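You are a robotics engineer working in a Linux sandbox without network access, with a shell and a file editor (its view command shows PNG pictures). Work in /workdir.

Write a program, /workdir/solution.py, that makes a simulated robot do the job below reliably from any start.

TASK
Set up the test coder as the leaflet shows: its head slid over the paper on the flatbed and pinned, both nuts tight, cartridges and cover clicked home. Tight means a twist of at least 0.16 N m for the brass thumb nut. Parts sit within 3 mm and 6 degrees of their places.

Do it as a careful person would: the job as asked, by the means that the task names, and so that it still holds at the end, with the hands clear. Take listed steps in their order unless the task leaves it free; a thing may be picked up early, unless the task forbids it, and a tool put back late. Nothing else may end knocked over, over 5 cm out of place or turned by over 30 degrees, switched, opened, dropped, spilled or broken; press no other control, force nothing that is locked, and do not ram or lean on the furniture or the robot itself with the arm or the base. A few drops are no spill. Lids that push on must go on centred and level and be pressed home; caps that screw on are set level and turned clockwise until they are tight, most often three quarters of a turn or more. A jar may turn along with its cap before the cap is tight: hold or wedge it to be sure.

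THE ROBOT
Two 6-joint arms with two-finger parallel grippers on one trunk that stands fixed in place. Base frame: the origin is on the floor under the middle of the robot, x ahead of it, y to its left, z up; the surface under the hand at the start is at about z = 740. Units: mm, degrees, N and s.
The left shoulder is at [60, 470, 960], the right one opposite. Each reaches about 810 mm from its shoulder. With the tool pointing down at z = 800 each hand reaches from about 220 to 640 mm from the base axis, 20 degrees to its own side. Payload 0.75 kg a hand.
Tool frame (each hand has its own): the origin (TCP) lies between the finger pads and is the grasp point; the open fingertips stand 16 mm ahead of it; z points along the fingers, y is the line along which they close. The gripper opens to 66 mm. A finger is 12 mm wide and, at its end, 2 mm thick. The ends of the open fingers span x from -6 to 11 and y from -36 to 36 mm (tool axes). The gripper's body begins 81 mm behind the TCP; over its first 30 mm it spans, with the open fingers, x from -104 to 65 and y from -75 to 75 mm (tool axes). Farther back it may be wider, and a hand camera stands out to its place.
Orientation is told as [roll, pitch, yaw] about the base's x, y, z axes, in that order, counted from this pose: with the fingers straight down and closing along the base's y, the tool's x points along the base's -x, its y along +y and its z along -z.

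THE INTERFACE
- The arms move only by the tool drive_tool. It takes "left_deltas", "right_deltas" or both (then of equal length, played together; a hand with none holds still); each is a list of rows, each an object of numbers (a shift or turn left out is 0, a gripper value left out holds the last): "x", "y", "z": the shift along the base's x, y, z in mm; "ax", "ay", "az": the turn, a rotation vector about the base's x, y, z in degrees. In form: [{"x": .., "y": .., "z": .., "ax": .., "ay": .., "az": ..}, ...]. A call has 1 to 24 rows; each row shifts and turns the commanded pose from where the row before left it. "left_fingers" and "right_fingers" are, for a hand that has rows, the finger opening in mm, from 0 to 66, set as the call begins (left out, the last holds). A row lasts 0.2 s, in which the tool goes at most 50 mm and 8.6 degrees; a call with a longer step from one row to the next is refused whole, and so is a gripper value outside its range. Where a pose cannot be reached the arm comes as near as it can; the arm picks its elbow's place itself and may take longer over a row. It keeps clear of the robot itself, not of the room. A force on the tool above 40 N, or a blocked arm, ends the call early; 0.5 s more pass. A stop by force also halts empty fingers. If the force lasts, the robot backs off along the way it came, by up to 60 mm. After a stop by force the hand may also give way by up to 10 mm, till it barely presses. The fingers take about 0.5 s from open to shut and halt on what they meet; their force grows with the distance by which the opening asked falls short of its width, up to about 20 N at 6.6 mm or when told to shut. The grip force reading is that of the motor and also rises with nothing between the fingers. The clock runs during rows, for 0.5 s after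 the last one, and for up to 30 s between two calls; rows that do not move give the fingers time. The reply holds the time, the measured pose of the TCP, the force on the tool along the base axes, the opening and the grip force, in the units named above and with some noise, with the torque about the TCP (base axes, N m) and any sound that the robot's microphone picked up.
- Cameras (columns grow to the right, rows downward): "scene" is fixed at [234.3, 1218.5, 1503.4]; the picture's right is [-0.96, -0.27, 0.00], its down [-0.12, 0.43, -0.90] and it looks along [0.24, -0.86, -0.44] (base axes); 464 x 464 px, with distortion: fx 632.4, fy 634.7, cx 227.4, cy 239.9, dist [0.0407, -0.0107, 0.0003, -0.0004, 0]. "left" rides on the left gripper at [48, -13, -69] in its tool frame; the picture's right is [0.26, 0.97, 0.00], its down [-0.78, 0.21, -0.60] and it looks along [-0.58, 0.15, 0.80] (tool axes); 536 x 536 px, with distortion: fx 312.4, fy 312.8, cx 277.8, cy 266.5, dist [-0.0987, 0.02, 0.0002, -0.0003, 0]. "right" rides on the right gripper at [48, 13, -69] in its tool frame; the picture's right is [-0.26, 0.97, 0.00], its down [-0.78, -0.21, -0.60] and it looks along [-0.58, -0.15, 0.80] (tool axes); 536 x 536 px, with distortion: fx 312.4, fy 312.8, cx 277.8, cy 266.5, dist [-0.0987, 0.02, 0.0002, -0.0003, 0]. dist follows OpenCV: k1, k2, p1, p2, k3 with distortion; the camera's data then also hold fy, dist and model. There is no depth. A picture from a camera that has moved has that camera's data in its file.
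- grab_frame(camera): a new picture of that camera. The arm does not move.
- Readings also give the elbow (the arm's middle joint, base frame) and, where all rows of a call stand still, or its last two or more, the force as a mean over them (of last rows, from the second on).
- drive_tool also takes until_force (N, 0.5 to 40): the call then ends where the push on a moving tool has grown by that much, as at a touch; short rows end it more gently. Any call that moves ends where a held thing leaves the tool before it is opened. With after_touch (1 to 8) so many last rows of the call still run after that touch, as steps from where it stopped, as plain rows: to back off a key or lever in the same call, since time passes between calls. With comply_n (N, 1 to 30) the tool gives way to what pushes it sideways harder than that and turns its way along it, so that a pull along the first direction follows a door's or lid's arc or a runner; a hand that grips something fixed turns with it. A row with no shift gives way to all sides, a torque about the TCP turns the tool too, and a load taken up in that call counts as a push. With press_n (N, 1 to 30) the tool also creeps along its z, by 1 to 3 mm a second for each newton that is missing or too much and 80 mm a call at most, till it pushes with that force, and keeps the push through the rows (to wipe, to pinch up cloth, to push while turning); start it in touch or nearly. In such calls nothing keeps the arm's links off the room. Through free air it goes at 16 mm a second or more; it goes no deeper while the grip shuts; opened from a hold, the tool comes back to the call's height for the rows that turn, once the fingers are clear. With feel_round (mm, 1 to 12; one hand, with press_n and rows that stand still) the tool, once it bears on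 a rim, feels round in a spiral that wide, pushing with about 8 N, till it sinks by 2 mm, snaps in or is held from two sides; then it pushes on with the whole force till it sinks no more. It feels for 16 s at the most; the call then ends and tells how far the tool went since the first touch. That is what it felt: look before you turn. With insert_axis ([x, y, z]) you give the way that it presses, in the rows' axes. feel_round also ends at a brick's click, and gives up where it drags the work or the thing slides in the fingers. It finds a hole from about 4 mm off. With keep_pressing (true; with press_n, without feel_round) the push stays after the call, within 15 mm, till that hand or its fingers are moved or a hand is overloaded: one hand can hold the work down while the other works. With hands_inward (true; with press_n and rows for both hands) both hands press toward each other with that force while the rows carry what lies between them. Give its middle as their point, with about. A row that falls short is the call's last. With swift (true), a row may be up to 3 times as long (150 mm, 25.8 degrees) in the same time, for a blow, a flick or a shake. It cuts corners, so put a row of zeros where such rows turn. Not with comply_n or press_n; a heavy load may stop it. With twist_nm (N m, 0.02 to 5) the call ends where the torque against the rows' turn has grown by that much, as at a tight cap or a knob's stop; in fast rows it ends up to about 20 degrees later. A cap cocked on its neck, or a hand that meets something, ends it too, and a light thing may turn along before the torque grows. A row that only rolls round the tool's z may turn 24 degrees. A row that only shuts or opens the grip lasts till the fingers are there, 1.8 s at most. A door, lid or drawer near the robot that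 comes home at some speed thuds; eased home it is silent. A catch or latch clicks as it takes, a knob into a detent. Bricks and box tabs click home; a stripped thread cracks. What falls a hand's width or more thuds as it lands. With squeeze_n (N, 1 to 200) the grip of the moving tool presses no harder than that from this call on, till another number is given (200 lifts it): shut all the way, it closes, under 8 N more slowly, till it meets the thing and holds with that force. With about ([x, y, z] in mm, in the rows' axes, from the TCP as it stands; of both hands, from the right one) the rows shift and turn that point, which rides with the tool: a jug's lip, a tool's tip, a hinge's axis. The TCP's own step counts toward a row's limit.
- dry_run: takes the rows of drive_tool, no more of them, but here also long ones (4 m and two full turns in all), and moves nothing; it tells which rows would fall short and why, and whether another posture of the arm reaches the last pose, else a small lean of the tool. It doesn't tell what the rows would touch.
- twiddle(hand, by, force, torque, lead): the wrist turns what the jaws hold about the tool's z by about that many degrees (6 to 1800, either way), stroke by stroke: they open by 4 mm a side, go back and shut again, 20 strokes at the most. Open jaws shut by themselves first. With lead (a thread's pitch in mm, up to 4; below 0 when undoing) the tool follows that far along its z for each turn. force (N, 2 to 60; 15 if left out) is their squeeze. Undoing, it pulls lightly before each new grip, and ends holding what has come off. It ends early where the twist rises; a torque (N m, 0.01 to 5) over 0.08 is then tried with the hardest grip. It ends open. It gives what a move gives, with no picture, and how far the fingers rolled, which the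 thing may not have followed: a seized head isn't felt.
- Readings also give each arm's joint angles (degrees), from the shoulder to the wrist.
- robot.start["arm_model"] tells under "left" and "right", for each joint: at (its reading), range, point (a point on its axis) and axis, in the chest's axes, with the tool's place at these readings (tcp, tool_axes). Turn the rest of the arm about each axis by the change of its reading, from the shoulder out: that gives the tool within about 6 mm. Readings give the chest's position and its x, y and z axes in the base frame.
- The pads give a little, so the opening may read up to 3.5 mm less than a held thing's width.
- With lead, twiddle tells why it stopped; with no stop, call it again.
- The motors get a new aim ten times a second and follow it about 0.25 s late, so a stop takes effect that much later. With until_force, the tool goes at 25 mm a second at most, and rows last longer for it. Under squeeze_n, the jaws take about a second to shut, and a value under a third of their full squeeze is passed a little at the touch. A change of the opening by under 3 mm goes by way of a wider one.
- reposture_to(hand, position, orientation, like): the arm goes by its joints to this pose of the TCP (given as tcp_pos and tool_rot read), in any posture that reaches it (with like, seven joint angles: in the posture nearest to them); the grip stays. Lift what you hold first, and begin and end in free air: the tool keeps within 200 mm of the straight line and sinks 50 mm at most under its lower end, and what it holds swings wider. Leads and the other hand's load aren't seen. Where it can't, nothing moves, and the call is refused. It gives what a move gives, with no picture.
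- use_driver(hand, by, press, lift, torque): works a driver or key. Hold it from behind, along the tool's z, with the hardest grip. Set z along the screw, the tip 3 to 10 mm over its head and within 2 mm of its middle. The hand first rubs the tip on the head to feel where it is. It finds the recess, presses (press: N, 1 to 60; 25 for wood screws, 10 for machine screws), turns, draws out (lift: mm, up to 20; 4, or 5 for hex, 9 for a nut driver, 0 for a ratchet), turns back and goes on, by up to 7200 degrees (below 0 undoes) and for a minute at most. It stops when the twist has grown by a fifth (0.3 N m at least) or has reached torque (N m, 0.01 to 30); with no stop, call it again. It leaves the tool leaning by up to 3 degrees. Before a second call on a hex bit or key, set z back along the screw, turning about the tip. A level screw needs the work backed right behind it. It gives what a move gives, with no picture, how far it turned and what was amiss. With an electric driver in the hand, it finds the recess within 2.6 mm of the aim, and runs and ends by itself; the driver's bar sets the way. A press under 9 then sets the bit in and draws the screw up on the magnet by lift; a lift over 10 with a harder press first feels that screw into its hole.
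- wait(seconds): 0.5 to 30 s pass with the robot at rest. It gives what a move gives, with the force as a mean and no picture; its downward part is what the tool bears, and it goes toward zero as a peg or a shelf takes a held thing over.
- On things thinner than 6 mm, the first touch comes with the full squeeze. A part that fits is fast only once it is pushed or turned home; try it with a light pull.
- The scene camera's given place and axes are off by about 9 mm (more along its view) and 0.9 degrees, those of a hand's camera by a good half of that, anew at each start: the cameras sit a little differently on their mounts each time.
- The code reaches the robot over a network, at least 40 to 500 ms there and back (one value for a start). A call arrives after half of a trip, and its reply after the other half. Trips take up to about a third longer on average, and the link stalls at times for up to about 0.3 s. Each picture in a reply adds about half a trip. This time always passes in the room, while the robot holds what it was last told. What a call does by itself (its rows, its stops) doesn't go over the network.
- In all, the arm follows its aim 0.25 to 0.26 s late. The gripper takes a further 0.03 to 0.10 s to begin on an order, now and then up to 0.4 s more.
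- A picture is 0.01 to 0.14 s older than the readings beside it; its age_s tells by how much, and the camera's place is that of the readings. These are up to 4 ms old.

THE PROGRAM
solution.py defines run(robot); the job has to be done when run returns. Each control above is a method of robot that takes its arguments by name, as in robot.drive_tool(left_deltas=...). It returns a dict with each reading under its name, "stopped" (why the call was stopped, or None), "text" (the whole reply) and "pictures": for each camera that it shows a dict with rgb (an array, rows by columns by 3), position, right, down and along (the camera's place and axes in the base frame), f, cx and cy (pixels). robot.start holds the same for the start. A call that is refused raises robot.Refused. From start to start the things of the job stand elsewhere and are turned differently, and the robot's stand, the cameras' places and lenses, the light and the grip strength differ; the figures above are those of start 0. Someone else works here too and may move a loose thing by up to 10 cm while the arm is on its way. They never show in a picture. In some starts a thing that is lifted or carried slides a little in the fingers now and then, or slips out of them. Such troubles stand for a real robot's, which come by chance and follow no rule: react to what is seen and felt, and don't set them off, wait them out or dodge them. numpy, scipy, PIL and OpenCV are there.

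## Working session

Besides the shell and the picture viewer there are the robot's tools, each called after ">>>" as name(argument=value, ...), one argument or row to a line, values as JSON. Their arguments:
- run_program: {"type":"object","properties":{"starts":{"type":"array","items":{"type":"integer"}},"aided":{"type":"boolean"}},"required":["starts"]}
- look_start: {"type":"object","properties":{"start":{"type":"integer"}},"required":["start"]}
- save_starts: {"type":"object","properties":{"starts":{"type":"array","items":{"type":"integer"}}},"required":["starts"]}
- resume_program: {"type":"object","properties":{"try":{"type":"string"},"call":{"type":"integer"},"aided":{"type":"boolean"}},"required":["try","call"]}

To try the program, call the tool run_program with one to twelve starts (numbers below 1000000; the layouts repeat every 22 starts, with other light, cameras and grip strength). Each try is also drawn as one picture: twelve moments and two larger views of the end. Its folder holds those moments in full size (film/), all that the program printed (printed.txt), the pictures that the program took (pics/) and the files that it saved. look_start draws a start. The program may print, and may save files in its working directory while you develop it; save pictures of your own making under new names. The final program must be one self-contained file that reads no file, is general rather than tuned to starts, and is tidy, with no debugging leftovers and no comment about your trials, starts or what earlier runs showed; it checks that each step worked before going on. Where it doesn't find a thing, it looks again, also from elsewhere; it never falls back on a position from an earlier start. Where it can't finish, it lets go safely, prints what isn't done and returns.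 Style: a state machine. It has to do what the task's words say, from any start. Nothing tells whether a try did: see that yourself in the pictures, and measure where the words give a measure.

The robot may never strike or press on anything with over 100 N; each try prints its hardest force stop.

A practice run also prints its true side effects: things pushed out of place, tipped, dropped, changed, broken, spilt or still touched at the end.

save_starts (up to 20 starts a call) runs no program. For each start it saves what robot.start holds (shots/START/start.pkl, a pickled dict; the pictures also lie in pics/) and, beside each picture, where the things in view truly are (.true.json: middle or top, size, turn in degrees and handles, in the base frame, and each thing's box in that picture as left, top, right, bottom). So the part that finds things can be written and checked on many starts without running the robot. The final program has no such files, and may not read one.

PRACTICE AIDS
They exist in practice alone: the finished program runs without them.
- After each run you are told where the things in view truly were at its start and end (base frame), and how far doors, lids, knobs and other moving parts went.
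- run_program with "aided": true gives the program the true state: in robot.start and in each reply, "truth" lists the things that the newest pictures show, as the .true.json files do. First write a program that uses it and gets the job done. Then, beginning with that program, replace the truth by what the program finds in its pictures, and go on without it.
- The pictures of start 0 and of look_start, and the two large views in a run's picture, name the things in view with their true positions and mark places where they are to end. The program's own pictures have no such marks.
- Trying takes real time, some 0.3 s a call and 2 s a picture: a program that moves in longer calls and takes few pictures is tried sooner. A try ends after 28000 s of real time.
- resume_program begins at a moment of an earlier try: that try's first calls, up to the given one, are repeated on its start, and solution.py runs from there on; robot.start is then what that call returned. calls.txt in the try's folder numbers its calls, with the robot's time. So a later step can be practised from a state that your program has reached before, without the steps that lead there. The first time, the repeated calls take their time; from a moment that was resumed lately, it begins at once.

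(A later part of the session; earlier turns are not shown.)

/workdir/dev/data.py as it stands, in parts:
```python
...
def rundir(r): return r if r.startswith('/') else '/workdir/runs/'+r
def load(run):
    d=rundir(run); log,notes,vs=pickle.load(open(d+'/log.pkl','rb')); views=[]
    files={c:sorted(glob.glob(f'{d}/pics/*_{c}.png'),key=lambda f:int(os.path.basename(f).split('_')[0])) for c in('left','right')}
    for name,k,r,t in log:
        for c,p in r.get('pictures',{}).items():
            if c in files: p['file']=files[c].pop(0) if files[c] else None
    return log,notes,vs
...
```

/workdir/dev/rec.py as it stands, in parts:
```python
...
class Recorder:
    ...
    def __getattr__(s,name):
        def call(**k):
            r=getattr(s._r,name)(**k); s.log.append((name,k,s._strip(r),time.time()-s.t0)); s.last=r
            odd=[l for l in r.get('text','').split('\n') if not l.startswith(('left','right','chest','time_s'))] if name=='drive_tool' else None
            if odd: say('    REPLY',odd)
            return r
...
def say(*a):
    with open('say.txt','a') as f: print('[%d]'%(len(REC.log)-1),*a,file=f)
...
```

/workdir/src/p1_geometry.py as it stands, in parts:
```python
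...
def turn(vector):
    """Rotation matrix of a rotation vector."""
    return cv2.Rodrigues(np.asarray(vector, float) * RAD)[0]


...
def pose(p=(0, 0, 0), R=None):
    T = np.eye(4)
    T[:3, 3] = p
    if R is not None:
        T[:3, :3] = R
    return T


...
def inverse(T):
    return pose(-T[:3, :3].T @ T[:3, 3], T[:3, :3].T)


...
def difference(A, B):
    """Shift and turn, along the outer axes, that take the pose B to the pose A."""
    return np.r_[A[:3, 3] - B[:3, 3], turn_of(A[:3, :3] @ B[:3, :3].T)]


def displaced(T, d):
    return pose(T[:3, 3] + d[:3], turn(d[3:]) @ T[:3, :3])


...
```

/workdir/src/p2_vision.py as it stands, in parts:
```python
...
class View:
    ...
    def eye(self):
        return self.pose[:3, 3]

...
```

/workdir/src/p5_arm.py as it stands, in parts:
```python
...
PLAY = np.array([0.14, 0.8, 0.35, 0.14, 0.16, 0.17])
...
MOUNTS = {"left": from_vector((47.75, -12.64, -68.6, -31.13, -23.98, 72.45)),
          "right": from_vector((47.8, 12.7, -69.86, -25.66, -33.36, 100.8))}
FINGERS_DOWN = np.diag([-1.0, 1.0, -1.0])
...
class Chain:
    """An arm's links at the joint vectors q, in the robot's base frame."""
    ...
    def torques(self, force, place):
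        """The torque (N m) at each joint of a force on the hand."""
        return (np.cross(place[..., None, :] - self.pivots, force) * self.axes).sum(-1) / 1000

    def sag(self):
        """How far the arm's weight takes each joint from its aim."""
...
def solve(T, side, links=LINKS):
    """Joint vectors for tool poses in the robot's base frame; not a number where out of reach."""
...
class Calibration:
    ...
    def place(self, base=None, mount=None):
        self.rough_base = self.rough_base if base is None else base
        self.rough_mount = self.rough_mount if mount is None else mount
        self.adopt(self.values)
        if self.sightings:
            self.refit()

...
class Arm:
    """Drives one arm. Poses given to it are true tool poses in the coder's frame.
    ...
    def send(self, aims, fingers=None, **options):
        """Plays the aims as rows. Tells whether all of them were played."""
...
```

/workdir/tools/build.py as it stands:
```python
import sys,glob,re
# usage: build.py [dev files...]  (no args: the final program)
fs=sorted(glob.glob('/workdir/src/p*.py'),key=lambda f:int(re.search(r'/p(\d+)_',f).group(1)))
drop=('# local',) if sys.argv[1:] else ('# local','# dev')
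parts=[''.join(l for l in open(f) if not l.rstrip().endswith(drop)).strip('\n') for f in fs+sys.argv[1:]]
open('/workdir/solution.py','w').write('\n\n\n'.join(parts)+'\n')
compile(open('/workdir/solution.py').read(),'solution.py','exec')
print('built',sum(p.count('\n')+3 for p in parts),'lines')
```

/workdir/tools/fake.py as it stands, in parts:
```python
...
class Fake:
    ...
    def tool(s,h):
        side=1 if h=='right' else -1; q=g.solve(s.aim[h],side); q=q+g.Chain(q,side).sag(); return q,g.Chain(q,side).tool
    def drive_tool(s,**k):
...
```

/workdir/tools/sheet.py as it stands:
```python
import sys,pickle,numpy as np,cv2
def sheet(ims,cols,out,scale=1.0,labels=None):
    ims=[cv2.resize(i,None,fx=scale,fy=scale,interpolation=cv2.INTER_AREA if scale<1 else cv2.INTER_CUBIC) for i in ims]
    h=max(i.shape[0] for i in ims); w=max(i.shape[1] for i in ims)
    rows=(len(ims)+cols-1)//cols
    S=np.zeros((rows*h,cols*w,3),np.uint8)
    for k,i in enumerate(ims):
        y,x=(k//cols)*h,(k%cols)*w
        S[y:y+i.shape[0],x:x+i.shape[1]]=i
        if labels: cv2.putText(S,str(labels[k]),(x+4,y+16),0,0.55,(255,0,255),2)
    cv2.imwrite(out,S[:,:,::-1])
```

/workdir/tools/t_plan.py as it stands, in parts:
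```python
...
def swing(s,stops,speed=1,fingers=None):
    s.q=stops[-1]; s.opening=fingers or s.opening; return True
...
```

```bash
cd /workdir && sed -i "s/('left','right','chest','time_s'))/('left','right','chest','time_s','stops so far'))/" dev/rec.py && cat > dev/armlog.py <<'E'
from data import *
def qof(r,h):
    side=1 if h=='right' else -1
    R=Rotation.from_euler('xyz',r[h+'_tool_rot'],degrees=True).as_matrix()
    return solve(pose(r[h+'_tcp_pos'],R@FINGERS_DOWN),side)
def segments(run,h):
    """lists of calls between resets of the command: (call, rows, q_after, q_motor, reply, kwargs)"""
    log=pickle.load(open(rundir(run)+'/log.pkl','rb'))[0]; segs=[[]]; prev=log[0][2]
    for i,(name,k,r,t) in enumerate(log):
        if name in('start','grab_frame'): continue
        if name!='drive_tool' or r['stopped'] or 'press_n' in k:
            segs.append([]); prev=r; continue
        if h+'_deltas' in k:
            rows=np.array([[x.get(a,0) for a in('x','y','z','ax','ay','az')] for x in k[h+'_deltas']])
            segs[-1].append(dict(call=i,rows=rows,q0=qof(prev,h),q=qof(r,h),qm=np.delete(r[h+'_joint angles'],2),r=r,k=k))
        prev=r
    return segs
E
cat > tools/t_arm.py <<'E'
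import sys; sys.path.insert(0,'/workdir/dev')
from armlog import *
np.set_printoptions(precision=2,suppress=True,linewidth=200,floatmode='fixed',sign=' ')
run,h,a,b=sys.argv[1],sys.argv[2],int(sys.argv[3]),int(sys.argv[4]); side=1 if h=='right' else -1
seg=segments(run,h)[0]; q=seg[0]['q0']; aim=Chain(q-Chain(q,side).sag(),side).tool
for c in seg:
    a0=solve(aim,side)
    for r in c['rows']: aim=displaced(aim,r)
    s=solve(aim,side)-c['q']+Chain(c['q'],side).sag()
    if a<=c['call']<=b: print('%3d %2d'%(c['call'],len(c['rows'])),'daim',np.clip(solve(aim,side)-a0,-9.9,9.9),'dq',np.clip(c['q']-c['q0'],-9.9,9.9),'slack',s)
E
python3 tools/t_arm.py 013_start9 left 30 125
```

```text
 32 20 daim [ 9.90  9.90 -9.90 -0.99 -9.90  9.58] dq [ 9.90  9.90 -9.90 -0.88 -9.90  9.90] slack [-0.16  0.61  0.17  0.18 -0.55 -0.26]
 34  6 daim [-0.47  3.04  0.38 -0.24 -3.58  0.07] dq [-0.30  3.14  0.23 -0.48 -3.91  0.27] slack [-0.32  0.52  0.31  0.42 -0.21 -0.46]
 35  5 daim [ 0.26  1.10 -0.45  0.44 -0.37 -0.49] dq [-0.09  1.07 -0.27  0.65 -0.48 -0.98] slack [ 0.03  0.55  0.14  0.21 -0.11  0.03]
 36  4 daim [ 0.10  0.60 -0.39 -0.41 -0.18  0.65] dq [ 0.02  0.45 -0.33 -0.53  0.05  0.78] slack [ 0.11  0.71  0.07  0.33 -0.34 -0.10]
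 37  2 daim [ 0.00  0.00  0.00  0.00  0.00  0.00] dq [ 0.01  0.28 -0.62  0.19  0.21  0.01] slack [ 0.09  0.43  0.70  0.14 -0.55 -0.11]
 38  7 daim [-0.10 -5.33 -1.39  0.20  5.68 -0.16] dq [ 0.00 -3.54 -0.47  0.00  5.03 -0.05] slack [-0.01 -1.37 -0.22  0.34  0.10 -0.22]
 40 24 daim [-9.90 -9.90  9.90 -3.65 -6.62  9.90] dq [-9.90 -9.90  9.90 -2.93 -6.31  9.90] slack [-0.01 -1.25  0.82 -0.34 -0.26  0.56]
 41 11 daim [-4.24  5.27  9.71 -1.18 -1.48  9.90] dq [-4.47  3.53  9.90 -1.13 -2.08  9.90] slack [ 0.21  0.46  0.14 -0.40  0.25  0.64]
 43  4 daim [ 0.49  0.07  0.73  0.29 -1.48  0.20] dq [ 0.34  0.05  0.60 -0.08 -1.41  0.45] slack [ 0.36  0.47  0.27 -0.03  0.19  0.39]
 44  5 daim [-0.29  0.45  0.21  0.18 -0.60 -0.21] dq [ 0.00  0.32  0.34  0.03 -0.74 -0.06] slack [ 0.06  0.61  0.13  0.13  0.34  0.24]
 46  4 daim [-0.02  0.16  0.26 -0.02 -0.50 -0.03] dq [ 0.01  0.16  0.07  0.06 -0.31  0.09] slack [ 0.04  0.61  0.31  0.05  0.15  0.12]
 47  7 daim [-0.03  0.83  0.26 -0.30 -1.05  0.03] dq [ 0.01  0.45  0.16 -0.07 -0.74  0.10] slack [-0.00  0.99  0.41 -0.19 -0.16  0.05]
 49  6 daim [ 0.01 -3.50 -0.43  0.33  2.70 -0.30] dq [-0.03 -1.42 -0.08  0.19  2.04 -0.46] slack [ 0.04 -1.10  0.06 -0.05  0.50  0.22]
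 50  4 daim [-0.00  1.97  0.03 -0.29 -1.09  0.30] dq [-0.03  0.64 -0.04  0.06 -0.55 -0.02] slack [ 0.07  0.23  0.12 -0.39 -0.05  0.54]
 51  4 daim [-0.01  0.30  0.30 -0.14 -0.69  0.12] dq [ 0.01  0.11 -0.04 -0.23 -0.34  0.05] slack [ 0.06  0.42  0.46 -0.30 -0.39  0.61]
 53  4 daim [ 0.33  0.15  0.26 -0.15 -0.53  0.19] dq [ 0.20  0.20  0.03 -0.05 -0.48  0.45] slack [ 0.19  0.37  0.69 -0.40 -0.44  0.35]
 54  7 daim [-0.30  0.78  0.36 -0.10 -1.15 -0.23] dq [-0.03  0.49  0.06 -0.09 -0.72 -0.43] slack [-0.09  0.67  0.98 -0.41 -0.86  0.55]
 56  6 daim [ 0.00 -3.46 -0.48  0.41  2.80 -0.04] dq [-0.09 -1.57  0.04  0.03  2.00  0.26] slack [ 0.00 -1.23  0.47 -0.03 -0.07  0.25]
 57  4 daim [-0.00  1.93  0.19 -0.36 -1.10 -0.18] dq [-0.01  0.45  0.22 -0.29 -1.43  0.12] slack [ 0.01  0.26  0.44 -0.10  0.26 -0.05]
 58  4 daim [ 0.00  0.38  0.11  0.39 -0.34 -0.08] dq [-0.01  0.19  0.22  0.27 -0.24 -0.24] slack [ 0.03  0.45  0.32  0.02  0.15  0.10]
 60  4 daim [ 0.26  0.29 -0.29 -0.40 -0.21  0.42] dq [ 0.02  0.26  0.00  0.04  0.02  0.01] slack [ 0.27  0.47  0.03 -0.42 -0.07  0.51]
 61  7 daim [ 0.02  0.84  0.48 -0.14 -1.05  0.17] dq [-0.07  0.75  0.40  0.02 -1.09 -0.00] slack [ 0.37  0.56  0.09 -0.58 -0.03  0.69]
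 63  8 daim [-0.00  2.61  0.51 -0.28 -3.13  0.38] dq [ 0.02  2.46  0.14 -0.22 -2.73  0.35] slack [ 0.34  0.73  0.44 -0.65 -0.42  0.72]
 64  9 daim [-0.08  0.19  0.15  0.34  0.19 -0.23] dq [-0.01  0.03 -0.02 -0.00 -0.02 -0.01] slack [ 0.27  0.89  0.61 -0.31 -0.21  0.50]
 65  2 daim [ 0.08 -0.19 -0.15 -0.34 -0.19  0.23] dq [ 0.07  0.01 -0.04 -0.17  0.05  0.18] slack [ 0.27  0.69  0.49 -0.47 -0.46  0.55]
 67  2 daim [ 0.00  0.00  0.00  0.00  0.00  0.00] dq [-0.02  0.15  0.02 -0.05 -0.30  0.02] slack [ 0.30  0.54  0.48 -0.43 -0.15  0.52]
 68  7 daim [-0.03 -6.69 -1.68  0.83  6.92 -1.14] dq [ 0.01 -5.01 -0.82  0.54  6.01 -0.66] slack [ 0.26 -1.17 -0.35 -0.14  0.76  0.04]
 70 16 daim [-9.90 -9.90  3.00  5.50  9.90 -9.90] dq [-9.90 -9.90  2.54  5.02  9.90 -9.90] slack [-0.21 -0.48  0.22  0.30  0.14 -0.20]
112 18 daim [ 9.90  9.90 -9.90 -0.44 -9.90 -9.90] dq [ 9.90  9.90 -9.90 -0.56 -9.90 -9.90] slack [ 0.05  0.45  0.03  0.30 -0.13 -0.34]
114  6 daim [-0.38  1.65  3.25  0.68 -4.55 -0.93] dq [-0.22  1.34  2.64  0.57 -4.75 -1.04] slack [-0.11  0.76  0.64  0.41  0.07 -0.23]
115  6 daim [ 0.26  1.02  0.54 -0.42 -0.89  0.45] dq [ 0.03  0.80  1.19 -0.32 -1.58  0.23] slack [ 0.13  0.99 -0.02  0.31  0.76 -0.01]
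116  4 daim [ 0.03  0.57 -0.64  0.32  0.29 -0.37] dq [ 0.18  0.97 -0.81  0.20  0.90 -0.00] slack [-0.03  0.58  0.15  0.44  0.14 -0.37]
117  2 daim [ 0.00  0.00  0.00  0.00  0.00  0.00] dq [-0.03  0.18 -0.37  0.15  0.20 -0.08] slack [-0.00  0.40  0.52  0.28 -0.05 -0.29]
118  7 daim [ 0.01 -4.21 -2.46 -0.01  6.30  0.06] dq [ 0.02 -2.37 -2.03 -0.04  5.96  0.03] slack [-0.01 -1.44  0.10  0.31  0.28 -0.26]
120 19 daim [-8.01 -9.90  9.90 -0.57 -9.90 -9.90] dq [-7.94 -9.90  9.90 -0.17 -9.90 -9.90] slack [-0.08  0.37  0.64 -0.08  0.21  0.27]
122  4 daim [-0.88  0.84 -0.84  1.92  0.77 -1.82] dq [-0.95  0.89 -0.09  1.83  0.48 -1.59] slack [-0.01  0.33 -0.12  0.00  0.49  0.04]
123  4 daim [ 0.27  0.43 -0.21  0.10 -0.97 -0.19] dq [ 0.05  0.39 -0.29 -0.01 -0.24 -0.15] slack [ 0.21  0.37 -0.04  0.11 -0.23  0.00]
125  4 daim [-0.01  0.22  0.71  0.16 -0.59 -0.15] dq [ 0.08  0.03  0.54  0.02 -1.36  0.05] slack [ 0.11  0.56  0.13  0.25  0.54 -0.19]
```

```bash
cd /workdir && cat > tools/t_arm2.py <<'E'
import sys; sys.path.insert(0,'/workdir/dev')
from armlog import *
np.set_printoptions(precision=2,suppress=True,linewidth=200,floatmode='fixed',sign=' ')
D=[];E=[]
for run in ('013_start9','013_start8','013_start1'):
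  log=pickle.load(open(rundir(run)+'/log.pkl','rb'))[0]
  for h,side in(('left',-1),('right',1)):
    n=0
    for seg in segments(run,h):
      for c in seg:
        if not c['rows'].any() and n<7 and run=='013_start8':
            n+=1; print(run,h,c['call'],c['k'].get(h+'_fingers'),'dq',c['q']-c['q0'],'dx',difference(Chain(c['q'],side).tool,Chain(c['q0'],side).tool))
        E.append(c['q']-c['qm'])
        nx=log[min(c['call']+1,len(log)-1)]
        if nx[0]=='grab_frame' and h in nx[2]['pictures']:
            p=nx[2]['pictures'][h]; T=pose(p['position'],Rotation.from_matrix(np.array([p['right'],p['down'],p['along']]).T).as_matrix())
            D.append(np.r_[solve(T@inverse(MOUNTS[h]),side)-c['q'],np.abs(c['rows'][-1]).sum()==0])
D=np.array(D);E=np.array(E)
print('pose-motor',np.nanmean(E,0),np.nanstd(E,0))
for k in(0,1): print('pic-reply',k,(D[:,6]==k).sum(),D[D[:,6]==k,:6].mean(0),D[D[:,6]==k,:6].std(0),np.abs(D[D[:,6]==k,:6]).max(0))
# idle hand while the other works
log=pickle.load(open(rundir('013_start8')+'/log.pkl','rb'))[0]
for name,k,r,t in log[22:60:3]:
    if name=='drive_tool' and 'left_deltas' not in k: print(r['time_s'],qof(r,'left'))
E
python3 tools/t_arm2.py
```

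```text
013_start8 left 15 24.0 dq [-0.02 -0.12  0.13  0.05 -0.14 -0.02] dx [-0.10 -0.00  0.30 -0.10 -0.10  0.00]
013_start8 left 101 0.0 dq [ 0.02  0.24 -0.37 -0.22  0.02  0.05] dx [ 1.30 -1.20 -0.40 -0.00 -0.20 -0.11]
013_start8 left 115 35.0 dq [-0.01  0.03 -0.08 -0.08  0.11 -0.08] dx [ 0.30  0.20  0.10  0.10 -0.02 -0.10]
013_start8 left 187 0.0 dq [-0.12  0.09 -0.05  0.02 -0.18 -0.13] dx [ 1.10  0.30 -0.50 -0.10 -0.10 -0.00]
013_start8 left 190 41.0 dq [ 0.01 -0.02  0.03  0.00 -0.02  0.01] dx [-0.10 -0.00  0.00  0.00  0.00 -0.00]
013_start8 left 231 40.0 dq [ 0.00  0.12  0.08 -0.03 -0.21 -0.05] dx [-0.10 -0.00 -1.10 -0.00 -0.00 -0.10]
013_start8 left 236 0.0 dq [-0.07  0.02 -0.04  0.05 -0.58 -0.10] dx [ 1.90 -1.00  0.10 -0.38 -0.44 -0.07]
013_start8 right 30 24.0 dq [ 0.00 -0.04  0.04  0.00  0.00 -0.20] dx [-0.20  0.00  0.10 -0.00  0.00  0.20]
013_start8 right 37 0.0 dq [ 0.04  0.04  0.03  0.11 -0.46  0.06] dx [ 1.10  0.70 -0.30  0.12 -0.33 -0.19]
013_start8 right 54 31.0 dq [ 0.00 -0.02  0.09 -0.01 -0.06  0.02] dx [-0.10 -0.10 -0.20 -0.00 -0.00  0.00]
013_start8 right 63 0.0 dq [ 0.01  0.06 -0.10 -0.39 -0.07  0.20] dx [ 1.10 -0.10 -0.10 -0.12 -0.25  0.10]
013_start8 right 78 31.0 dq [-0.04 -0.15  0.69  0.06 -1.04 -0.01] dx [ 0.10 -0.30 -1.70  0.41 -0.28 -0.10]
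013_start8 right 86 0.0 dq [-0.05  0.02  0.06  0.13 -0.19 -0.16] dx [ 0.20  0.00 -0.30  0.10 -0.09 -0.01]
013_start8 right 93 35.0 dq [ 0.01 -0.12  0.23 -0.18 -0.21  0.06] dx [ 0.50 -0.20  0.00  0.01 -0.20 -0.03]
pose-motor [ 0.00 -0.02  0.03 -0.00 -0.01  0.05] [ 0.04  0.05  0.08  0.07  0.08  0.07]
pic-reply 0 77 [-0.00 -0.02 -0.02  0.02  0.04 -0.01] [ 0.05  0.09  0.18  0.08  0.12  0.11] [ 0.16  0.29  0.62  0.27  0.38  0.31]
pic-reply 1 241 [-0.01  0.00 -0.00  0.03  0.02 -0.02] [ 0.04  0.10  0.19  0.07  0.13  0.10] [ 0.12  0.38  0.77  0.32  0.54  0.39]
58.0 [ -0.30 -15.32 100.12   0.10  95.30  -0.29]
70.0 [ -0.30 -15.53 100.28   0.10  95.25  -0.29]
97.7 [ -0.39 -15.65 100.33   0.20  95.22  -0.28]
102.4 [ -0.40 -15.66 100.32   0.20  95.24  -0.28]
110.5 [ -0.40 -15.66 100.30   0.20  95.26  -0.28]
131.9 [ -0.44 -15.79 100.44   0.20  95.25  -0.32]
135.7 [ -0.44 -15.79 100.44   0.20  95.25  -0.32]
143.4 [ -0.44 -15.81 100.44   0.20  95.27  -0.32]
```

```bash
cd /workdir && cat > dev/x_servo.py <<'E'
def main(robot):
    h='left'; side=-1
    def q(r): return np.delete(np.array(r[h+'_joint angles'],float),2)
    def go(rows,tag,**k):
        r=robot.drive_tool(left_deltas=[dict(zip(('x','y','z','ax','ay','az'),map(float,np.r_[x,0,0,0,0,0,0][:6]))) for x in rows],**k)
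        say(tag,r[h+'_tcp_pos'],r[h+'_tool_rot'],q(r),r[h+'_contact_force'])
    go([(10,15,-15)]*5,'move')
    for i in range(8): go([()],'still1')
    for i in range(4): go([()]*8,'still8')
    for i in range(3): r=robot.wait(seconds=2); say('wait',r[h+'_tcp_pos'],r[h+'_tool_rot'],q(r))
    for i in range(16): go([(0,0,-1)],'down1')
    for i in range(8): go([(0,0,-.25)]*4,'down4x')
    for i in range(4): go([()],'still1')
    for w in (20,66,0,66): go([()]*2,'fingers',left_fingers=w)
    for i in range(14): go([(.5,0,0)],'x.5')
    for i in range(14): go([(-.5,0,0)],'-x.5')
    for i in range(3):
        go([(0,0,6)]*4,'up'); go([(0,0,-6)]*4,'down'); go([()],'still')
    for i in range(3):
        go([(0,0,6)]*4,'up'); go([(0,0,-1.2)]*20,'slowdown'); go([()],'still')
E
python3 tools/build.py dev/rec.py dev/x_servo.py
```

```text
built 2212 lines
```

>>> run_program(
  starts=[9],
  aided=true,
)

```text
start 9: the program ran to its end; ended at 120 s after 94 calls; force stops 0; side effects: none; picture: runs/014_start9/film.png
truly, at the start (base frame, mm): paper guide middle [284.0, -84.0, 748.0], turned 117.0 degrees; paper guide middle [322.0, -210.0, 748.0], turned 93.0 degrees; hold-down roller middle [462.0, -150.0, 760.0], turned -90.0 degrees; lock pin middle [316.0, -303.0, 750.0], turned -124.0 degrees; photo eye middle [568.0, -223.0, 764.0], turned -94.0 degrees; brass thumb nut middle [394.0, -68.0, 748.0], turned 96.0 degrees; brass thumb nut middle [321.0, -164.0, 748.0], turned 76.0 degrees; print cartridge middle [339.0, 384.0, 770.0], turned 150.0 degrees; print cartridge middle [597.0, 297.0, 770.0], turned 96.0 degrees; print cartridge middle [314.0, 609.0, 770.0], turned -37.0 degrees; head cover middle [563.0, 396.0, 765.0],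 turned 87.0 degrees; coder head middle [474.0, 247.0, 807.0], slid to 0.0 (shut 0.0, open 215.0)
truly, at the end (base frame, mm): paper guide middle [284.0, -84.0, 748.0], turned 117.0 degrees; paper guide middle [322.0, -210.0, 748.0], turned 93.0 degrees; hold-down roller middle [462.0, -150.0, 760.0], turned -90.0 degrees; lock pin middle [316.0, -303.0, 750.0], turned -124.0 degrees; photo eye middle [568.0, -223.0, 764.0], turned -94.0 degrees; brass thumb nut middle [394.0, -68.0, 748.0], turned 96.0 degrees; brass thumb nut middle [321.0, -164.0, 748.0], turned 76.0 degrees; print cartridge middle [339.0, 384.0, 770.0], turned 150.0 degrees; print cartridge middle [597.0, 297.0, 770.0], turned 96.0 degrees; print cartridge middle [314.0, 609.0, 770.0], turned -37.0 degrees; head cover middle [563.0, 396.0, 765.0], turned 87.0 degrees; coder head middle [474.0, 247.0, 807.0], slid to 0.0 (shut 0.0, open 215.0)
truly, parts that move: coder head slides from 0 (shut) to 215 (open) mm: 0 at the start, 0 to 0 on the way, 0 at the end
calls 95 pics 0 real 52 cpu 2
```

```bash
cd /workdir && cat runs/014_start9/say.txt | sed 's/, / /g; s/  */ /g'
```

```text
[1] move [360.8 241.4 988.8] [1.0 0.8 0.0] [37.4 5.7 96.7 -0.3 78.9 37.4] [5.3 -4.3 1.0]
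[2] still1 [360.8 241.5 988.4] [0.9 0.8 0.0] [37.4 5.7 96.8 -0.3 78.8 37.3] [5.7 -4.3 1.5]
[3] still1 [360.7 241.6 988.4] [0.9 0.8 0.0] [37.4 5.7 96.8 -0.3 78.8 37.3] [5.1 -3.7 1.6]
[4] still1 [360.6 241.7 988.4] [0.9 0.8 0.0] [37.4 5.7 96.8 -0.3 78.8 37.3] [5.1 -4.1 1.4]
[5] still1 [360.6 241.7 988.4] [0.9 0.8 0.0] [37.4 5.6 96.8 -0.3 78.8 37.3] [4.9 -4.3 0.3]
[6] still1 [360.5 241.8 988.4] [0.9 0.8 0.0] [37.4 5.6 96.8 -0.3 78.8 37.3] [5.5 -3.2 1.1]
[7] still1 [360.5 241.8 988.4] [0.9 0.8 0.0] [37.4 5.6 96.9 -0.3 78.7 37.3] [4.0 -3.3 0.2]
[8] still1 [360.4 241.9 988.4] [0.9 0.8 0.0] [37.4 5.6 96.9 -0.3 78.7 37.3] [5.1 -2.7 1.1]
[9] still1 [360.4 241.9 988.4] [0.9 0.8 0.0] [37.4 5.6 96.9 -0.3 78.7 37.3] [3.6 -3.2 0.4]
[10] still8 [360.3 242.0 988.5] [0.8 0.9 0.0] [37.3 5.5 96.9 0. 78.7 37.2] [2.2 -2.8 -0.3]
[11] still8 [360.3 242.1 988.6] [0.7 0.9 0.0] [37.2 5.5 96.9 0. 78.7 37.2] [2.0 -2.2 -1.0]
[12] still8 [360.2 242.2 988.8] [0.7 0.9 0.0] [37.2 5.5 97. 0. 78.7 37.2] [2.3 -2.0 -1.2]
[13] still8 [360.2 242.3 988.9] [0.7 0.8 0.0] [37.2 5.4 97. 0. 78.7 37.2] [1.9 -1.4 -0.5]
[14] wait [360.1 242.3 989.0] [0.7 0.8 0.0] [37.2 5.4 97. 0. 78.7 37.2]
[15] wait [360.1 242.4 989.1] [0.7 0.8 0.0] [37.2 5.4 97. 0. 78.7 37.2]
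[16] wait [360.1 242.5 989.3] [0.7 0.8 0.0] [37.2 5.4 97. 0. 78.7 37.2]
[17] down1 [360.0 242.5 989.3] [0.7 0.8 0.0] [37.2 5.4 97. 0. 78.7 37.2] [3.3 -3.2 1.3]
[18] down1 [360.7 242.0 989.1] [0.5 0.6 0.0] [37.2 5.3 97. 0. 78.5 37.1] [3.0 -2.5 1.5]
[19] down1 [360.6 242.0 989.0] [0.5 0.6 0.0] [37.2 5.3 97. 0. 78.4 37.1] [2.8 -2.3 2.2]
[20] down1 [360.7 242.5 988.0] [0.5 0.6 0.0] [37.1 5.3 97.3 0. 78.2 37. ] [3.2 -2.7 2.7]
[21] down1 [360.9 242.3 987.5] [0.4 0.6 0.0] [37.1 5.3 97.4 0. 78. 37. ] [2.7 -2.1 2.3]
[22] down1 [360.5 242.6 986.6] [0.5 0.6 0.0] [37.1 5.3 97.5 0. 77.9 37. ] [2.9 -3.1 1.7]
[23] down1 [360.2 242.8 986.0] [0.5 0.7 0.0] [37.1 5.3 97.7 0. 77.9 37. ] [2.6 -2.1 1.4]
[24] down1 [360.1 242.7 985.0] [0.5 0.6 0.0] [37.1 5.3 97.8 0. 77.6 37. ] [3.6 -1.8 1.8]
[25] down1 [360.4 242.6 984.8] [0.4 0.5 0.0] [37.1 5.3 97.9 0. 77.5 37. ] [1.5 -1.6 2.6]
[26] down1 [360.4 242.7 983.9] [0.4 0.5 0.0] [37.1 5.3 98.1 0. 77.3 37. ] [1.8 -1.0 2.4]
[27] down1 [360.5 242.6 983.0] [0.3 0.4 0.0] [37.1 5.3 98.2 0. 77. 37. ] [1.9 -1.8 2.7]
[28] down1 [360.6 242.6 982.5] [0.3 0.4 0.0] [37.1 5.3 98.3 0. 76.9 37. ] [2.3 -1.1 2.4]
[29] down1 [360.6 242.7 981.7] [0.3 0.4 0.0] [37.1 5.3 98.5 0. 76.6 37. ] [1.7 -1.5 2.4]
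[30] down1 [360.6 242.8 980.9] [0.2 0.3 0.0] [37.1 5.3 98.6 0. 76.5 37. ] [1.1 -1.1 2.9]
[31] down1 [360.0 243.1 979.6] [0.3 0.4 0.0] [37.1 5.4 98.9 0. 76.3 37. ] [1.4 -0.7 2.6]
[32] down1 [360.0 243.1 979.4] [0.3 0.4 0.0] [37.1 5.4 98.9 0. 76.3 37. ] [1.3 -0.4 1.9]
[33] down4x [360.1 243.0 978.7] [0.2 0.3 0.0] [37.1 5.4 99. 0. 76. 37. ] [1.4 -0.3 3.1]
[34] down4x [360.5 242.7 978.1] [0.1 0.2 0.0] [37.1 5.4 99.1 0. 75.8 37. ] [1.7 -1.1 3.2]
[35] down4x [360.4 242.7 977.8] [0.2 0.2 0.0] [37.1 5.4 99.2 0. 75.7 37. ] [-0.9 0.0 2.4]
[36] down4x [360.9 242.6 977.3] [0.1 0.2 0.0] [37.1 5.4 99.2 0. 75.6 37. ] [0.7 -0.8 2.1]
[37] down4x [360.9 242.7 976.8] [0.1 0.2 0.0] [37.1 5.5 99.3 0. 75.5 37. ] [0.3 -1.5 2.4]
[38] down4x [360.8 242.7 976.4] [0.1 0.2 0.0] [37.1 5.5 99.4 0. 75.4 37. ] [0.3 -1.1 2.6]
[39] down4x [360.9 242.8 974.3] [0.1 0.2 0.0] [37.1 5.5 99.7 0. 75. 37. ] [0.8 -0.8 2.8]
[40] down4x [359.9 243.2 972.7] [0.2 0.3 0.0] [ 37.1 5.6 100. 0. 74.8 37. ] [1.1 -1.2 2.6]
[41] still1 [359.8 243.3 972.5] [0.2 0.3 0.0] [ 37.1 5.6 100. 0. 74.8 37. ] [0.1 -0.3 2.5]
[42] still1 [359.8 243.3 972.3] [0.2 0.3 0.0] [ 37.1 5.6 100. 0. 74.8 37. ] [1.3 -0.6 3.1]
[43] still1 [359.7 243.5 972.1] [0.2 0.3 0.0] [ 37.1 5.6 100.1 0. 74.8 37. ] [1.4 -1.3 2.8]
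[44] still1 [359.6 243.5 972.0] [0.2 0.4 0.0] [ 37.1 5.6 100.1 0. 74.8 37. ] [1.2 -1.4 1.7]
[45] fingers [359.5 243.5 971.7] [0.2 0.4 0.0] [ 37.1 5.6 100.1 0.1 74.8 37. ] [0.9 -0.5 1.8]
[46] fingers [359.4 243.3 971.6] [0.2 0.5 0.0] [ 37.1 5.6 100.1 0.1 74.8 37. ] [-1.2 0.7 0.7]
[47] fingers [360.2 243.4 970.9] [0.2 0.3 0.0] [ 37.1 5.7 100.2 0. 74.5 37. ] [1.8 -0.7 1.4]
[48] fingers [360.0 243.4 970.8] [0.2 0.3 0.0] [ 37.1 5.7 100.2 0. 74.5 37. ] [1.1 -1.0 1.5]
[49] x.5 [360.0 243.4 970.7] [0.2 0.3 0.0] [ 37.1 5.7 100.2 0.1 74.5 37. ] [-1.1 0.2 1.2]
[50] x.5 [360.0 243.4 970.6] [0.2 0.3 0.0] [ 37.1 5.7 100.2 0.1 74.5 37. ] [-1.8 0.9 0.7]
[51] x.5 [360.1 243.4 970.4] [0.2 0.4 0.0] [ 37.1 5.8 100.2 0.1 74.5 37. ] [-3.9 2.8 -0.7]
[52] x.5 [360.6 243.9 970.4] [0.2 0.4 0.0] [ 36.9 5.8 100.2 0.1 74.5 36.9] [-3.0 1.8 -0.5]
[53] x.5 [360.6 243.9 970.4] [0.2 0.4 0.0] [ 36.9 5.8 100.2 0.1 74.5 36.9] [-4.0 2.6 -0.6]
[54] x.5 [360.7 243.9 970.5] [0.2 0.4 0.0] [ 36.9 5.8 100.1 0.1 74.5 36.9] [-3.8 1.9 -0.2]
[55] x.5 [360.7 243.7 970.6] [0.2 0.4 0.0] [ 36.9 5.8 100.1 0.1 74.6 36.9] [-3.9 2.4 -1.1]
[56] x.5 [361.2 243.7 969.8] [0.3 0.5 0.0] [ 36.9 5.9 100.1 0.1 74.6 36.8] [-5.5 4.0 -2.3]
[57] x.5 [362.7 244.8 970.1] [0.3 0.5 0.0] [36.6 6. 99.9 0.1 74.7 36.6] [-4.6 2.8 -1.4]
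[58] x.5 [363.1 244.9 970.3] [0.3 0.5 0.0] [36.6 6.1 99.8 0.1 74.7 36.5] [-4.9 3.9 -2.1]
[59] x.5 [363.4 245.1 969.8] [0.3 0.5 0.0] [36.5 6.1 99.8 0.1 74.7 36.4] [-5.0 3.4 -1.1]
[60] x.5 [363.5 245.3 969.2] [0.4 0.6 0.0] [36.5 6.3 99.8 0.1 74.7 36.4] [-5.8 4.3 -1.4]
[61] x.5 [364.7 244.3 969.3] [0.3 0.5 0.0] [36.5 6.5 99.5 0.1 74.7 36.4] [-5.5 3.2 -2.0]
[62] x.5 [364.8 244.2 969.4] [0.3 0.5 0.0] [36.5 6.5 99.4 0.1 74.7 36.4] [-6.1 3.9 -1.3]
[63] -x.5 [365.0 244.1 969.5] [0.3 0.5 0.0] [36.5 6.5 99.4 0.1 74.7 36.4] [-5.5 3.3 -1.3]
[64] -x.5 [365.1 244.0 969.6] [0.3 0.5 0.0] [36.5 6.5 99.4 0.1 74.7 36.4] [-4.4 3.4 -0.7]
[65] -x.5 [365.2 243.9 969.6] [0.3 0.5 0.0] [36.5 6.5 99.3 0.1 74.7 36.4] [-2.0 1.3 0.3]
[66] -x.5 [365.2 243.9 969.6] [0.3 0.5 0.0] [36.5 6.5 99.3 0.1 74.7 36.4] [-1.3 0.6 1.0]
[67] -x.5 [365.2 243.9 969.6] [0.3 0.5 0.0] [36.5 6.5 99.3 0.1 74.7 36.4] [-1.1 0.6 0.1]
[68] -x.5 [365.2 243.9 969.6] [0.3 0.5 0.0] [36.5 6.5 99.3 0.1 74.7 36.4] [-0.4 0.8 -1.3]
[69] -x.5 [365.2 243.9 969.6] [0.3 0.5 0.0] [36.5 6.5 99.3 0.1 74.7 36.4] [-0.8 1.5 0.5]
[70] -x.5 [365.1 243.8 969.6] [0.3 0.5 0.0] [36.5 6.5 99.3 0.1 74.8 36.4] [2.0 0.0 0.9]
[71] -x.5 [364.1 243.7 968.9] [0.4 0.6 0.0] [36.6 6.5 99.5 0.1 74.8 36.5] [3.0 -2.9 0.9]
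[72] -x.5 [364.0 243.7 968.7] [0.4 0.6 0.0] [36.6 6.5 99.5 0.1 74.7 36.5] [3.7 -2.3 1.2]
[73] -x.5 [363.6 243.1 968.6] [0.4 0.6 0.0] [36.7 6.5 99.5 0.1 74.7 36.6] [5.1 -2.6 1.1]
[74] -x.5 [363.4 243.0 968.5] [0.4 0.7 0.0] [36.7 6.5 99.5 0.1 74.7 36.6] [2.4 -3.1 -0.6]
[75] -x.5 [362.6 243.8 968.0] [0.5 0.8 0.0] [36.7 6.5 99.7 0.1 74.7 36.6] [5.3 -3.9 1.5]
[76] -x.5 [362.5 243.8 967.9] [0.5 0.8 0.0] [36.7 6.5 99.7 0.1 74.7 36.6] [5.0 -2.8 0.5]
[77] up [358.3 245.8 985.4] [1.0 1.5 0.0] [36.8 5.3 97.8 0.1 78.7 36.8] [1.1 0.1 -3.8]
[78] down [360.6 244.2 974.0] [0.0 0.1 0.0] [ 36.8 5.3 100. 0.1 74.8 36.8] [0.3 -0.2 2.9]
[79] still [360.5 244.2 973.8] [0.0 0.2 0.0] [ 36.8 5.4 100. 0.1 74.8 36.8] [0.7 -0.5 3.3]
[80] up [359.8 244.8 987.1] [0.7 1.1 0.0] [36.8 5.3 97.4 0.1 78.6 36.8] [-1.6 1.6 -4.1]
[81] down [362.6 242.6 975.4] [-0.1 0.1 0.0] [36.8 5.7 99.3 0.1 75.1 36.8] [0.3 -0.7 3.6]
[82] still [362.3 242.8 974.9] [0.0 0.2 0.0] [36.8 5.7 99.4 0.1 75.1 36.8] [0.7 -0.5 3.1]
[83] up [361.0 243.9 987.9] [0.8 1.3 0.0] [36.9 5.7 96.8 0.1 79. 36.8] [-0.9 0.5 -3.0]
[84] down [361.6 243.0 972.9] [0.0 0.2 0.0] [36.9 5.7 99.8 0.1 74.8 36.8] [1.5 -1.8 3.1]
[85] still [361.5 243.1 972.7] [0.0 0.2 0.0] [36.9 5.7 99.8 0.1 74.8 36.8] [1.5 -0.4 3.8]
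[86] up [359.2 244.7 985.1] [1.0 1.5 0.0] [36.9 5.7 97.4 0.1 78.8 36.8] [1.3 -0.6 -4.4]
[87] slowdown [361.0 243.5 972.3] [0.1 0.3 0.0] [ 36.9 5.6 100. 0.1 74.7 36.8] [1.3 -2.1 2.5]
[88] still [360.9 243.6 972.1] [0.1 0.3 0.0] [ 36.9 5.6 100. 0.1 74.7 36.8] [1.4 -1.5 3.0]
[89] up [360.0 244.3 985.8] [0.9 1.3 0.0] [36.9 5.6 97.4 0.1 78.7 36.8] [-0.4 0.3 -4.1]
[90] slowdown [360.4 243.3 972.4] [0.1 0.3 0.0] [ 37. 5.6 100. 0.2 74.7 36.9] [1.4 -0.7 2.5]
[91] still [360.3 243.4 972.2] [0.1 0.3 0.0] [ 37. 5.6 100. 0.2 74.7 36.9] [1.8 -1.2 2.4]
[92] up [358.7 244.4 984.6] [1.0 1.5 0.0] [37. 5.6 97.6 0.2 78.6 36.9] [0.6 -1.0 -4.6]
[93] slowdown [360.3 243.2 973.7] [0.1 0.3 0.0] [37. 5.5 99.8 0.2 75. 36.9] [1.2 -1.6 2.0]
[94] still [360.2 243.3 973.5] [0.1 0.3 0.0] [37. 5.5 99.9 0.2 75. 36.9] [1.6 -0.6 2.6]
```

```bash
cd /workdir && cat >> dev/armlog.py <<'E'
def felt(q,r,h):
    side=1 if h=='right' else -1; c=Chain(q,side)
    return c.torques(np.array(r[h+'_contact_force']),c.tool[:3,3])+c.axes@np.array(r[h+'_moment'])
E
cat > tools/t_arm3.py <<'E'
import sys; sys.path.insert(0,'/workdir/dev')
from armlog import *
np.set_printoptions(precision=3,suppress=True,linewidth=200,floatmode='fixed',sign=' ')
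for run,h in (('014_start9','left'),('013_start9','left'),('013_start9','right'),('013_start8','left'),('013_start1','right')):
    side=1 if h=='right' else -1
    seg=segments(run,h)[0]; q=seg[0]['q0']; aim=Chain(q-Chain(q,side).sag(),side).tool; S=[];F=[];W=[]
    for c in seg:
        for r in c['rows']: aim=displaced(aim,r)
        S.append(solve(aim,side)-c['q']+Chain(c['q'],side).sag()); F.append(felt(c['q'],c['r'],h)); W.append(c['q']-c['q0'])
    S,F,W=np.array(S),np.array(F),np.array(W); ok=np.isfinite(S).all(1); S,F=S[ok],F[ok]
    co=np.array([np.polyfit(F[:,j],S[:,j],1) for j in range(6)]); res=S-F*co[:,0]-co[:,1]
    print(run,h,len(S),'\n give',co[:,0],'\n off ',co[:,1],'\n res ',res.std(0),'\n dres',np.diff(res,axis=0).std(0)/1.41,'\n slack sd',S.std(0),'\n max torque',np.percentile(np.abs(F),95,0))
E
python3 tools/t_arm3.py
```

```text
014_start9 left 13 
 give [ 0.110  0.229 -0.128  0.107  0.147 -2.302] 
 off  [-0.312 -0.684  0.020  0.174  0.157 -0.394] 
 res  [ 0.057  0.061  0.054  0.094  0.043  0.065] 
 dres [ 0.030  0.050  0.045  0.038  0.036  0.053] 
 slack sd [ 0.061  0.081  0.092  0.095  0.054  0.080] 
 max torque [ 0.369  0.461  2.032  0.155  1.211  0.047]
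013_start9 left 47 
 give [-0.002 -0.218 -0.148 -0.750 -0.034 -0.261] 
 off  [ 0.047  0.219  0.147 -0.009  0.104  0.111] 
 res  [ 0.159  0.687  0.614  0.296  0.482  0.329] 
 dres [ 0.113  0.579  0.428  0.158  0.378  0.197] 
 slack sd [ 0.159  0.778  0.661  0.302  0.483  0.329] 
 max torque [ 0.549  3.357  3.043  0.149  2.436  0.053]
013_start9 right 40 
 give [-0.135 -0.186 -0.066 -0.476 -0.015 -1.586] 
 off  [-0.066  0.267 -0.451  0.186  0.527 -0.193] 
 res  [ 0.260  0.811  0.673  0.230  0.623  0.275] 
 dres [ 0.185  0.779  0.464  0.187  0.357  0.220] 
 slack sd [ 0.263  0.866  0.688  0.238  0.623  0.279] 
 max torque [ 0.499  2.264  3.477  0.269  2.840  0.052]
013_start8 left 20 
 give [ 0.062 -0.028 -0.199 -0.714 -0.003 -1.348] 
 off  [-0.162  0.193 -0.092 -0.075  0.204 -0.027] 
 res  [ 0.103  0.694  0.362  0.177  0.390  0.262] 
 dres [ 0.099  0.629  0.262  0.144  0.211  0.197] 
 slack sd [ 0.107  0.695  0.570  0.198  0.390  0.265] 
 max torque [ 0.990  2.098  3.135  0.170  2.441  0.058]
013_start1 right 59 
 give [-0.115 -0.199 -0.161  0.210  0.059 -1.038] 
 off  [-0.065 -0.017  0.050  0.059  0.251 -0.206] 
 res  [ 0.192  0.730  0.524  0.185  0.414  0.209] 
 dres [ 0.143  0.758  0.290  0.166  0.259  0.186] 
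 slack sd [ 0.195  0.828  0.619  0.186  0.421  0.211] 
 max torque [ 0.561  3.970  3.489  0.201  2.783  0.053]
```

```bash
cd /workdir && cat > tools/t_arm3.py <<'E'
import sys; sys.path.insert(0,'/workdir/dev')
from armlog import *
np.set_printoptions(precision=2,suppress=True,linewidth=200,floatmode='fixed',sign=' ')
for run,h,k in (('014_start9','left',1),('013_start9','left',0),('013_start9','right',0),('013_start1','right',0)):
    side=1 if h=='right' else -1
    seg=segments(run,h)[k]; q=seg[0]['q0']; aim=Chain(q-Chain(q,side).sag(),side).tool; A={'pos':[],'full':[],'big':[]};Y=[];Mo=[];Sl=[]
    for c in seg:
        for r in c['rows']: aim=displaced(aim,r)
        ch=Chain(c['q'],side); s=solve(aim,side)-c['q']+ch.sag()
        if not np.isfinite(s).all() or c['r'][h+'_gripper_width']<60 and run[2]=='3': continue
        Jp=np.cross(ch.axes,ch.tool[:3,3]-ch.pivots)/1000
        A['pos'].append(np.linalg.pinv(Jp)*s); A['full'].append(np.linalg.inv(np.c_[Jp,ch.axes])[:3]*s); A['big'].append(np.c_[np.linalg.inv(Jp[:3]),np.zeros((3,3))]*s)
        for n,Mx in(('pos',np.linalg.pinv(Jp)),('full',np.linalg.inv(np.c_[Jp,ch.axes])[:3]),('big',np.c_[np.linalg.inv(Jp[:3]),np.zeros((3,3))])): A[n][-1]=np.c_[A[n][-1],Mx]
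        Y.append(c['r'][h+'_contact_force']); Mo.append(ch.axes@c['r'][h+'_moment']); Sl.append(s)
    Y=np.ravel(Y); print(run,h,len(Y)//3,'sd',Y.std().round(2))
    for n in A:
        X=np.vstack(A[n]); co=np.linalg.lstsq(X,Y,rcond=None)[0]; print('  ',n,co[:6],'res',(Y-X@co).std().round(2))
    print('   moment corr',np.array([np.corrcoef(np.array(Mo)[:,j],np.array(Sl)[:,j])[0,1] for j in range(6)]))
E
python3 tools/t_arm3.py
```

```text
Traceback (most recent call last):
  File "/workdir/tools/t_arm3.py", line 6, in <module>
    seg=segments(run,h)[k]; q=seg[0]['q0']; aim=Chain(q-Chain(q,side).sag(),side).tool; A={'pos':[],'full':[],'big':[]};Y=[];Mo=[];Sl=[]
                              ~~~^^^
IndexError: list index out of range
```

```bash
cd /workdir && sed -i "s/        if name in('start','grab_frame'): continue/        if name in('start','grab_frame','wait'): continue/" dev/armlog.py && sed -i "s/'left',1)/'left',0)/" tools/t_arm3.py && python3 tools/t_arm3.py
```

```text
014_start9 left 91 sd 2.47
   pos [-1.22 -0.57 -4.76 -1.68 -3.76 -0.00] res 1.37
   full [ 13.79  -1.73  -1.27  70.09  -0.86 -14.60] res 1.12
   big [-0.23 -1.33 -1.63 -0.00 -0.00  0.00] res 1.64
   moment corr [ 0.32  0.01  0.75  0.60 -0.58 -0.32]
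013_start9 left 13 sd 5.27
   pos [ 1.89 -1.52 -3.06  0.43 -2.84 -0.00] res 3.04
   full [-0.39 -1.94  0.66 -5.68 -0.56  0.82] res 2.41
   big [ 0.42 -1.31 -0.01  0.00 -0.00  0.00] res 3.32
   moment corr [-0.01  0.06  0.43 -0.13 -0.60 -0.29]
013_start9 right 7 sd 5.73
   pos [ 1.16 -0.57  0.02  1.17 -0.74 -0.00] res 2.73
   full [ -2.12  -2.83   0.55 -51.22   0.46   2.27] res 2.06
   big [ 0.14 -1.09 -0.95  0.00  0.00  0.00] res 4.64
   moment corr [-0.24 -0.43  0.08 -0.65  0.20 -0.36]
013_start1 right 7 sd 4.86
   pos [-1.73 -1.44 -6.91  1.34 -4.26 -0.00] res 2.18
   full [-2.01 -1.85 -1.35 -3.35  0.41  1.55] res 1.66
   big [-0.77  0.08 -3.39  0.00 -0.00  0.00] res 2.39
   moment corr [-0.03 -0.66  0.59 -0.54 -0.61  0.35]
```

```bash
cd /workdir && cat > dev/x_servo.py <<'E'
def main(robot):
    np.set_printoptions(precision=2,suppress=True,linewidth=200,floatmode='fixed',sign=' ')
    arm=Arm(robot,'left'); rng=np.random.default_rng(1)
    arm.calibration.place(np.eye(4))
    arm.swing([solve(pose((430,60,930),turn((0,0,-20))@FINGERS_DOWN),-1)])
    a0=solve(arm.aim,-1); say(a0)
    W=np.array([1,0,0,1,1,1.]); ALL=np.ones(6); B=2*PLAY+0.6; A=2*PLAY+0.5
    ramp=lambda b,n:[-b,-b]+[-b*(1-k/n) for k in range(1,n+1)]
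    dith=lambda a,n,m:[a*(1-k/n)*(-1)**(k//m) for k in range(n)]+[0*a]
    M={'step all':(ALL,ramp(B,1)),'ramp4 all':(ALL,ramp(B,4)),'step w':(W,ramp(B*W,1)),'ramp4 w':(W,ramp(B*W,4)),'ramp10 w':(W,ramp(B*W,10)),
       'dither all':(ALL,dith(A,12,1)),'dither2 all':(ALL,dith(A,20,2)),'dither20 all':(ALL,dith(A,20,1)),'dither w':(W,dith(A*W,12,1)),'big all':(ALL,ramp(2.5*ALL,3)),'big slow':(ALL,ramp(2.5*ALL,10))}
    for name,(mask,offs) in M.items():
        P=[];Q=[]
        for i in range(9):
            pre=rng.uniform(-1,1,6)*mask*(PLAY+.4)
            arm.send(list(Chain(a0+np.array([pre,pre]+offs+[offs[-1]]),-1).tool))
            P.append(arm.reply['left_tcp_pos']); Q.append(a0-arm.q+Chain(arm.q,-1).sag())
        P,Q=np.array(P)[1:],np.array(Q)[1:]
        say('%-12s'%name,'tcp sd',P.std(0),'slack',Q.mean(0),'sd',Q.std(0))
E
python3 tools/build.py dev/rec.py dev/x_servo.py
```

```text
built 2211 lines
```

>>> run_program(
  starts=[9,8],
  aided=true,
)

```text
start 9: the program ran to its end; ended at 370 s after 118 calls; force stops 0; side effects: none; picture: runs/015_start9/film.png
truly, at the start (base frame, mm): paper guide middle [284.0, -84.0, 748.0], turned 117.0 degrees; paper guide middle [322.0, -210.0, 748.0], turned 93.0 degrees; hold-down roller middle [462.0, -150.0, 760.0], turned -90.0 degrees; lock pin middle [316.0, -303.0, 750.0], turned -124.0 degrees; photo eye middle [568.0, -223.0, 764.0], turned -94.0 degrees; brass thumb nut middle [394.0, -68.0, 748.0], turned 96.0 degrees; brass thumb nut middle [321.0, -164.0, 748.0], turned 76.0 degrees; print cartridge middle [339.0, 384.0, 770.0], turned 150.0 degrees; print cartridge middle [597.0, 297.0, 770.0], turned 96.0 degrees; print cartridge middle [314.0, 609.0, 770.0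], turned -37.0 degrees; head cover middle [563.0, 396.0, 765.0], turned 87.0 degrees; coder head middle [474.0, 247.0, 807.0], slid to 0.0 (shut 0.0, open 215.0)
truly, at the end (base frame, mm): paper guide middle [284.0, -84.0, 748.0], turned 117.0 degrees; paper guide middle [322.0, -210.0, 748.0], turned 93.0 degrees; hold-down roller middle [462.0, -150.0, 760.0], turned -90.0 degrees; lock pin middle [316.0, -303.0, 750.0], turned -124.0 degrees; photo eye middle [568.0, -223.0, 764.0], turned -94.0 degrees; brass thumb nut middle [394.0, -68.0, 748.0], turned 96.0 degrees; brass thumb nut middle [321.0, -164.0, 748.0], turned 76.0 degrees; print cartridge middle [339.0, 384.0, 770.0], turned 150.0 degrees; print cartridge middle [597.0, 297.0, 770.0], turned 96.0 degrees; print cartridge middle [314.0, 609.0, 770.0], turned -37.0 degrees; head cover middle [563.0, 396.0, 765.0], turned 87.0 degrees; coder head middle [474.0, 247.0, 807.0], slid to 0.0 (shut 0.0, open 215.0)
truly, parts that move: coder head slides from 0 (shut) to 215 (open) mm: 0 at the start, 0 to 0 on the way, 0 at the end
calls 119 pics 0 real 134 cpu 2

start 8: the program ran to its end; ended at 367 s after 118 calls; force stops 0; side effects: none; picture: runs/015_start8/film.png
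truly, at the start (base frame, mm): paper guide middle [609.0, -273.0, 748.0], turned 163.0 degrees; paper guide middle [366.0, -184.0, 748.0], turned -73.0 degrees; hold-down roller middle [462.0, -250.0, 760.0], turned -90.0 degrees; lock pin middle [283.0, -170.0, 750.0], turned 99.0 degrees; photo eye middle [426.0, -391.0, 764.0], turned 43.0 degrees; brass thumb nut middle [374.0, -351.0, 748.0], turned 168.0 degrees; brass thumb nut middle [668.0, -217.0, 748.0], turned -154.0 degrees; print cartridge middle [414.0, 286.0, 770.0], turned -71.0 degrees; print cartridge middle [487.0, 323.0, 770.0], turned 26.0 degrees; print cartridge middle [317.0, 456.0, 770.0], turned 86.0 degrees; head cover middle [431.0, 479.0, 765.0], turned 91.0 degrees; coder head middle [474.0, 147.0, 807.0], slid to 0.0 (shut 0.0, open 215.0)
truly, at the end (base frame, mm): paper guide middle [609.0, -273.0, 748.0], turned 163.0 degrees; paper guide middle [366.0, -184.0, 748.0], turned -73.0 degrees; hold-down roller middle [462.0, -250.0, 760.0], turned -90.0 degrees; lock pin middle [283.0, -170.0, 750.0], turned 99.0 degrees; photo eye middle [426.0, -391.0, 764.0], turned 43.0 degrees; brass thumb nut middle [374.0, -351.0, 748.0], turned 168.0 degrees; brass thumb nut middle [668.0, -217.0, 748.0], turned -154.0 degrees; print cartridge middle [414.0, 286.0, 770.0], turned -71.0 degrees; print cartridge middle [487.0, 323.0, 770.0], turned 26.0 degrees; print cartridge middle [317.0, 456.0, 770.0], turned 86.0 degrees; head cover middle [431.0, 479.0, 765.0], turned 91.0 degrees; coder head middle [474.0, 147.0, 807.0], slid to 0.0 (shut 0.0, open 215.0); leaflet middle [723.0, 306.0, 873.0], turned -82.0 degrees
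truly, parts that move: coder head slides from 0 (shut) to 215 (open) mm: 0 at the start, 0 to 0 on the way, 0 at the end
calls 119 pics 0 real 136 cpu 2
```

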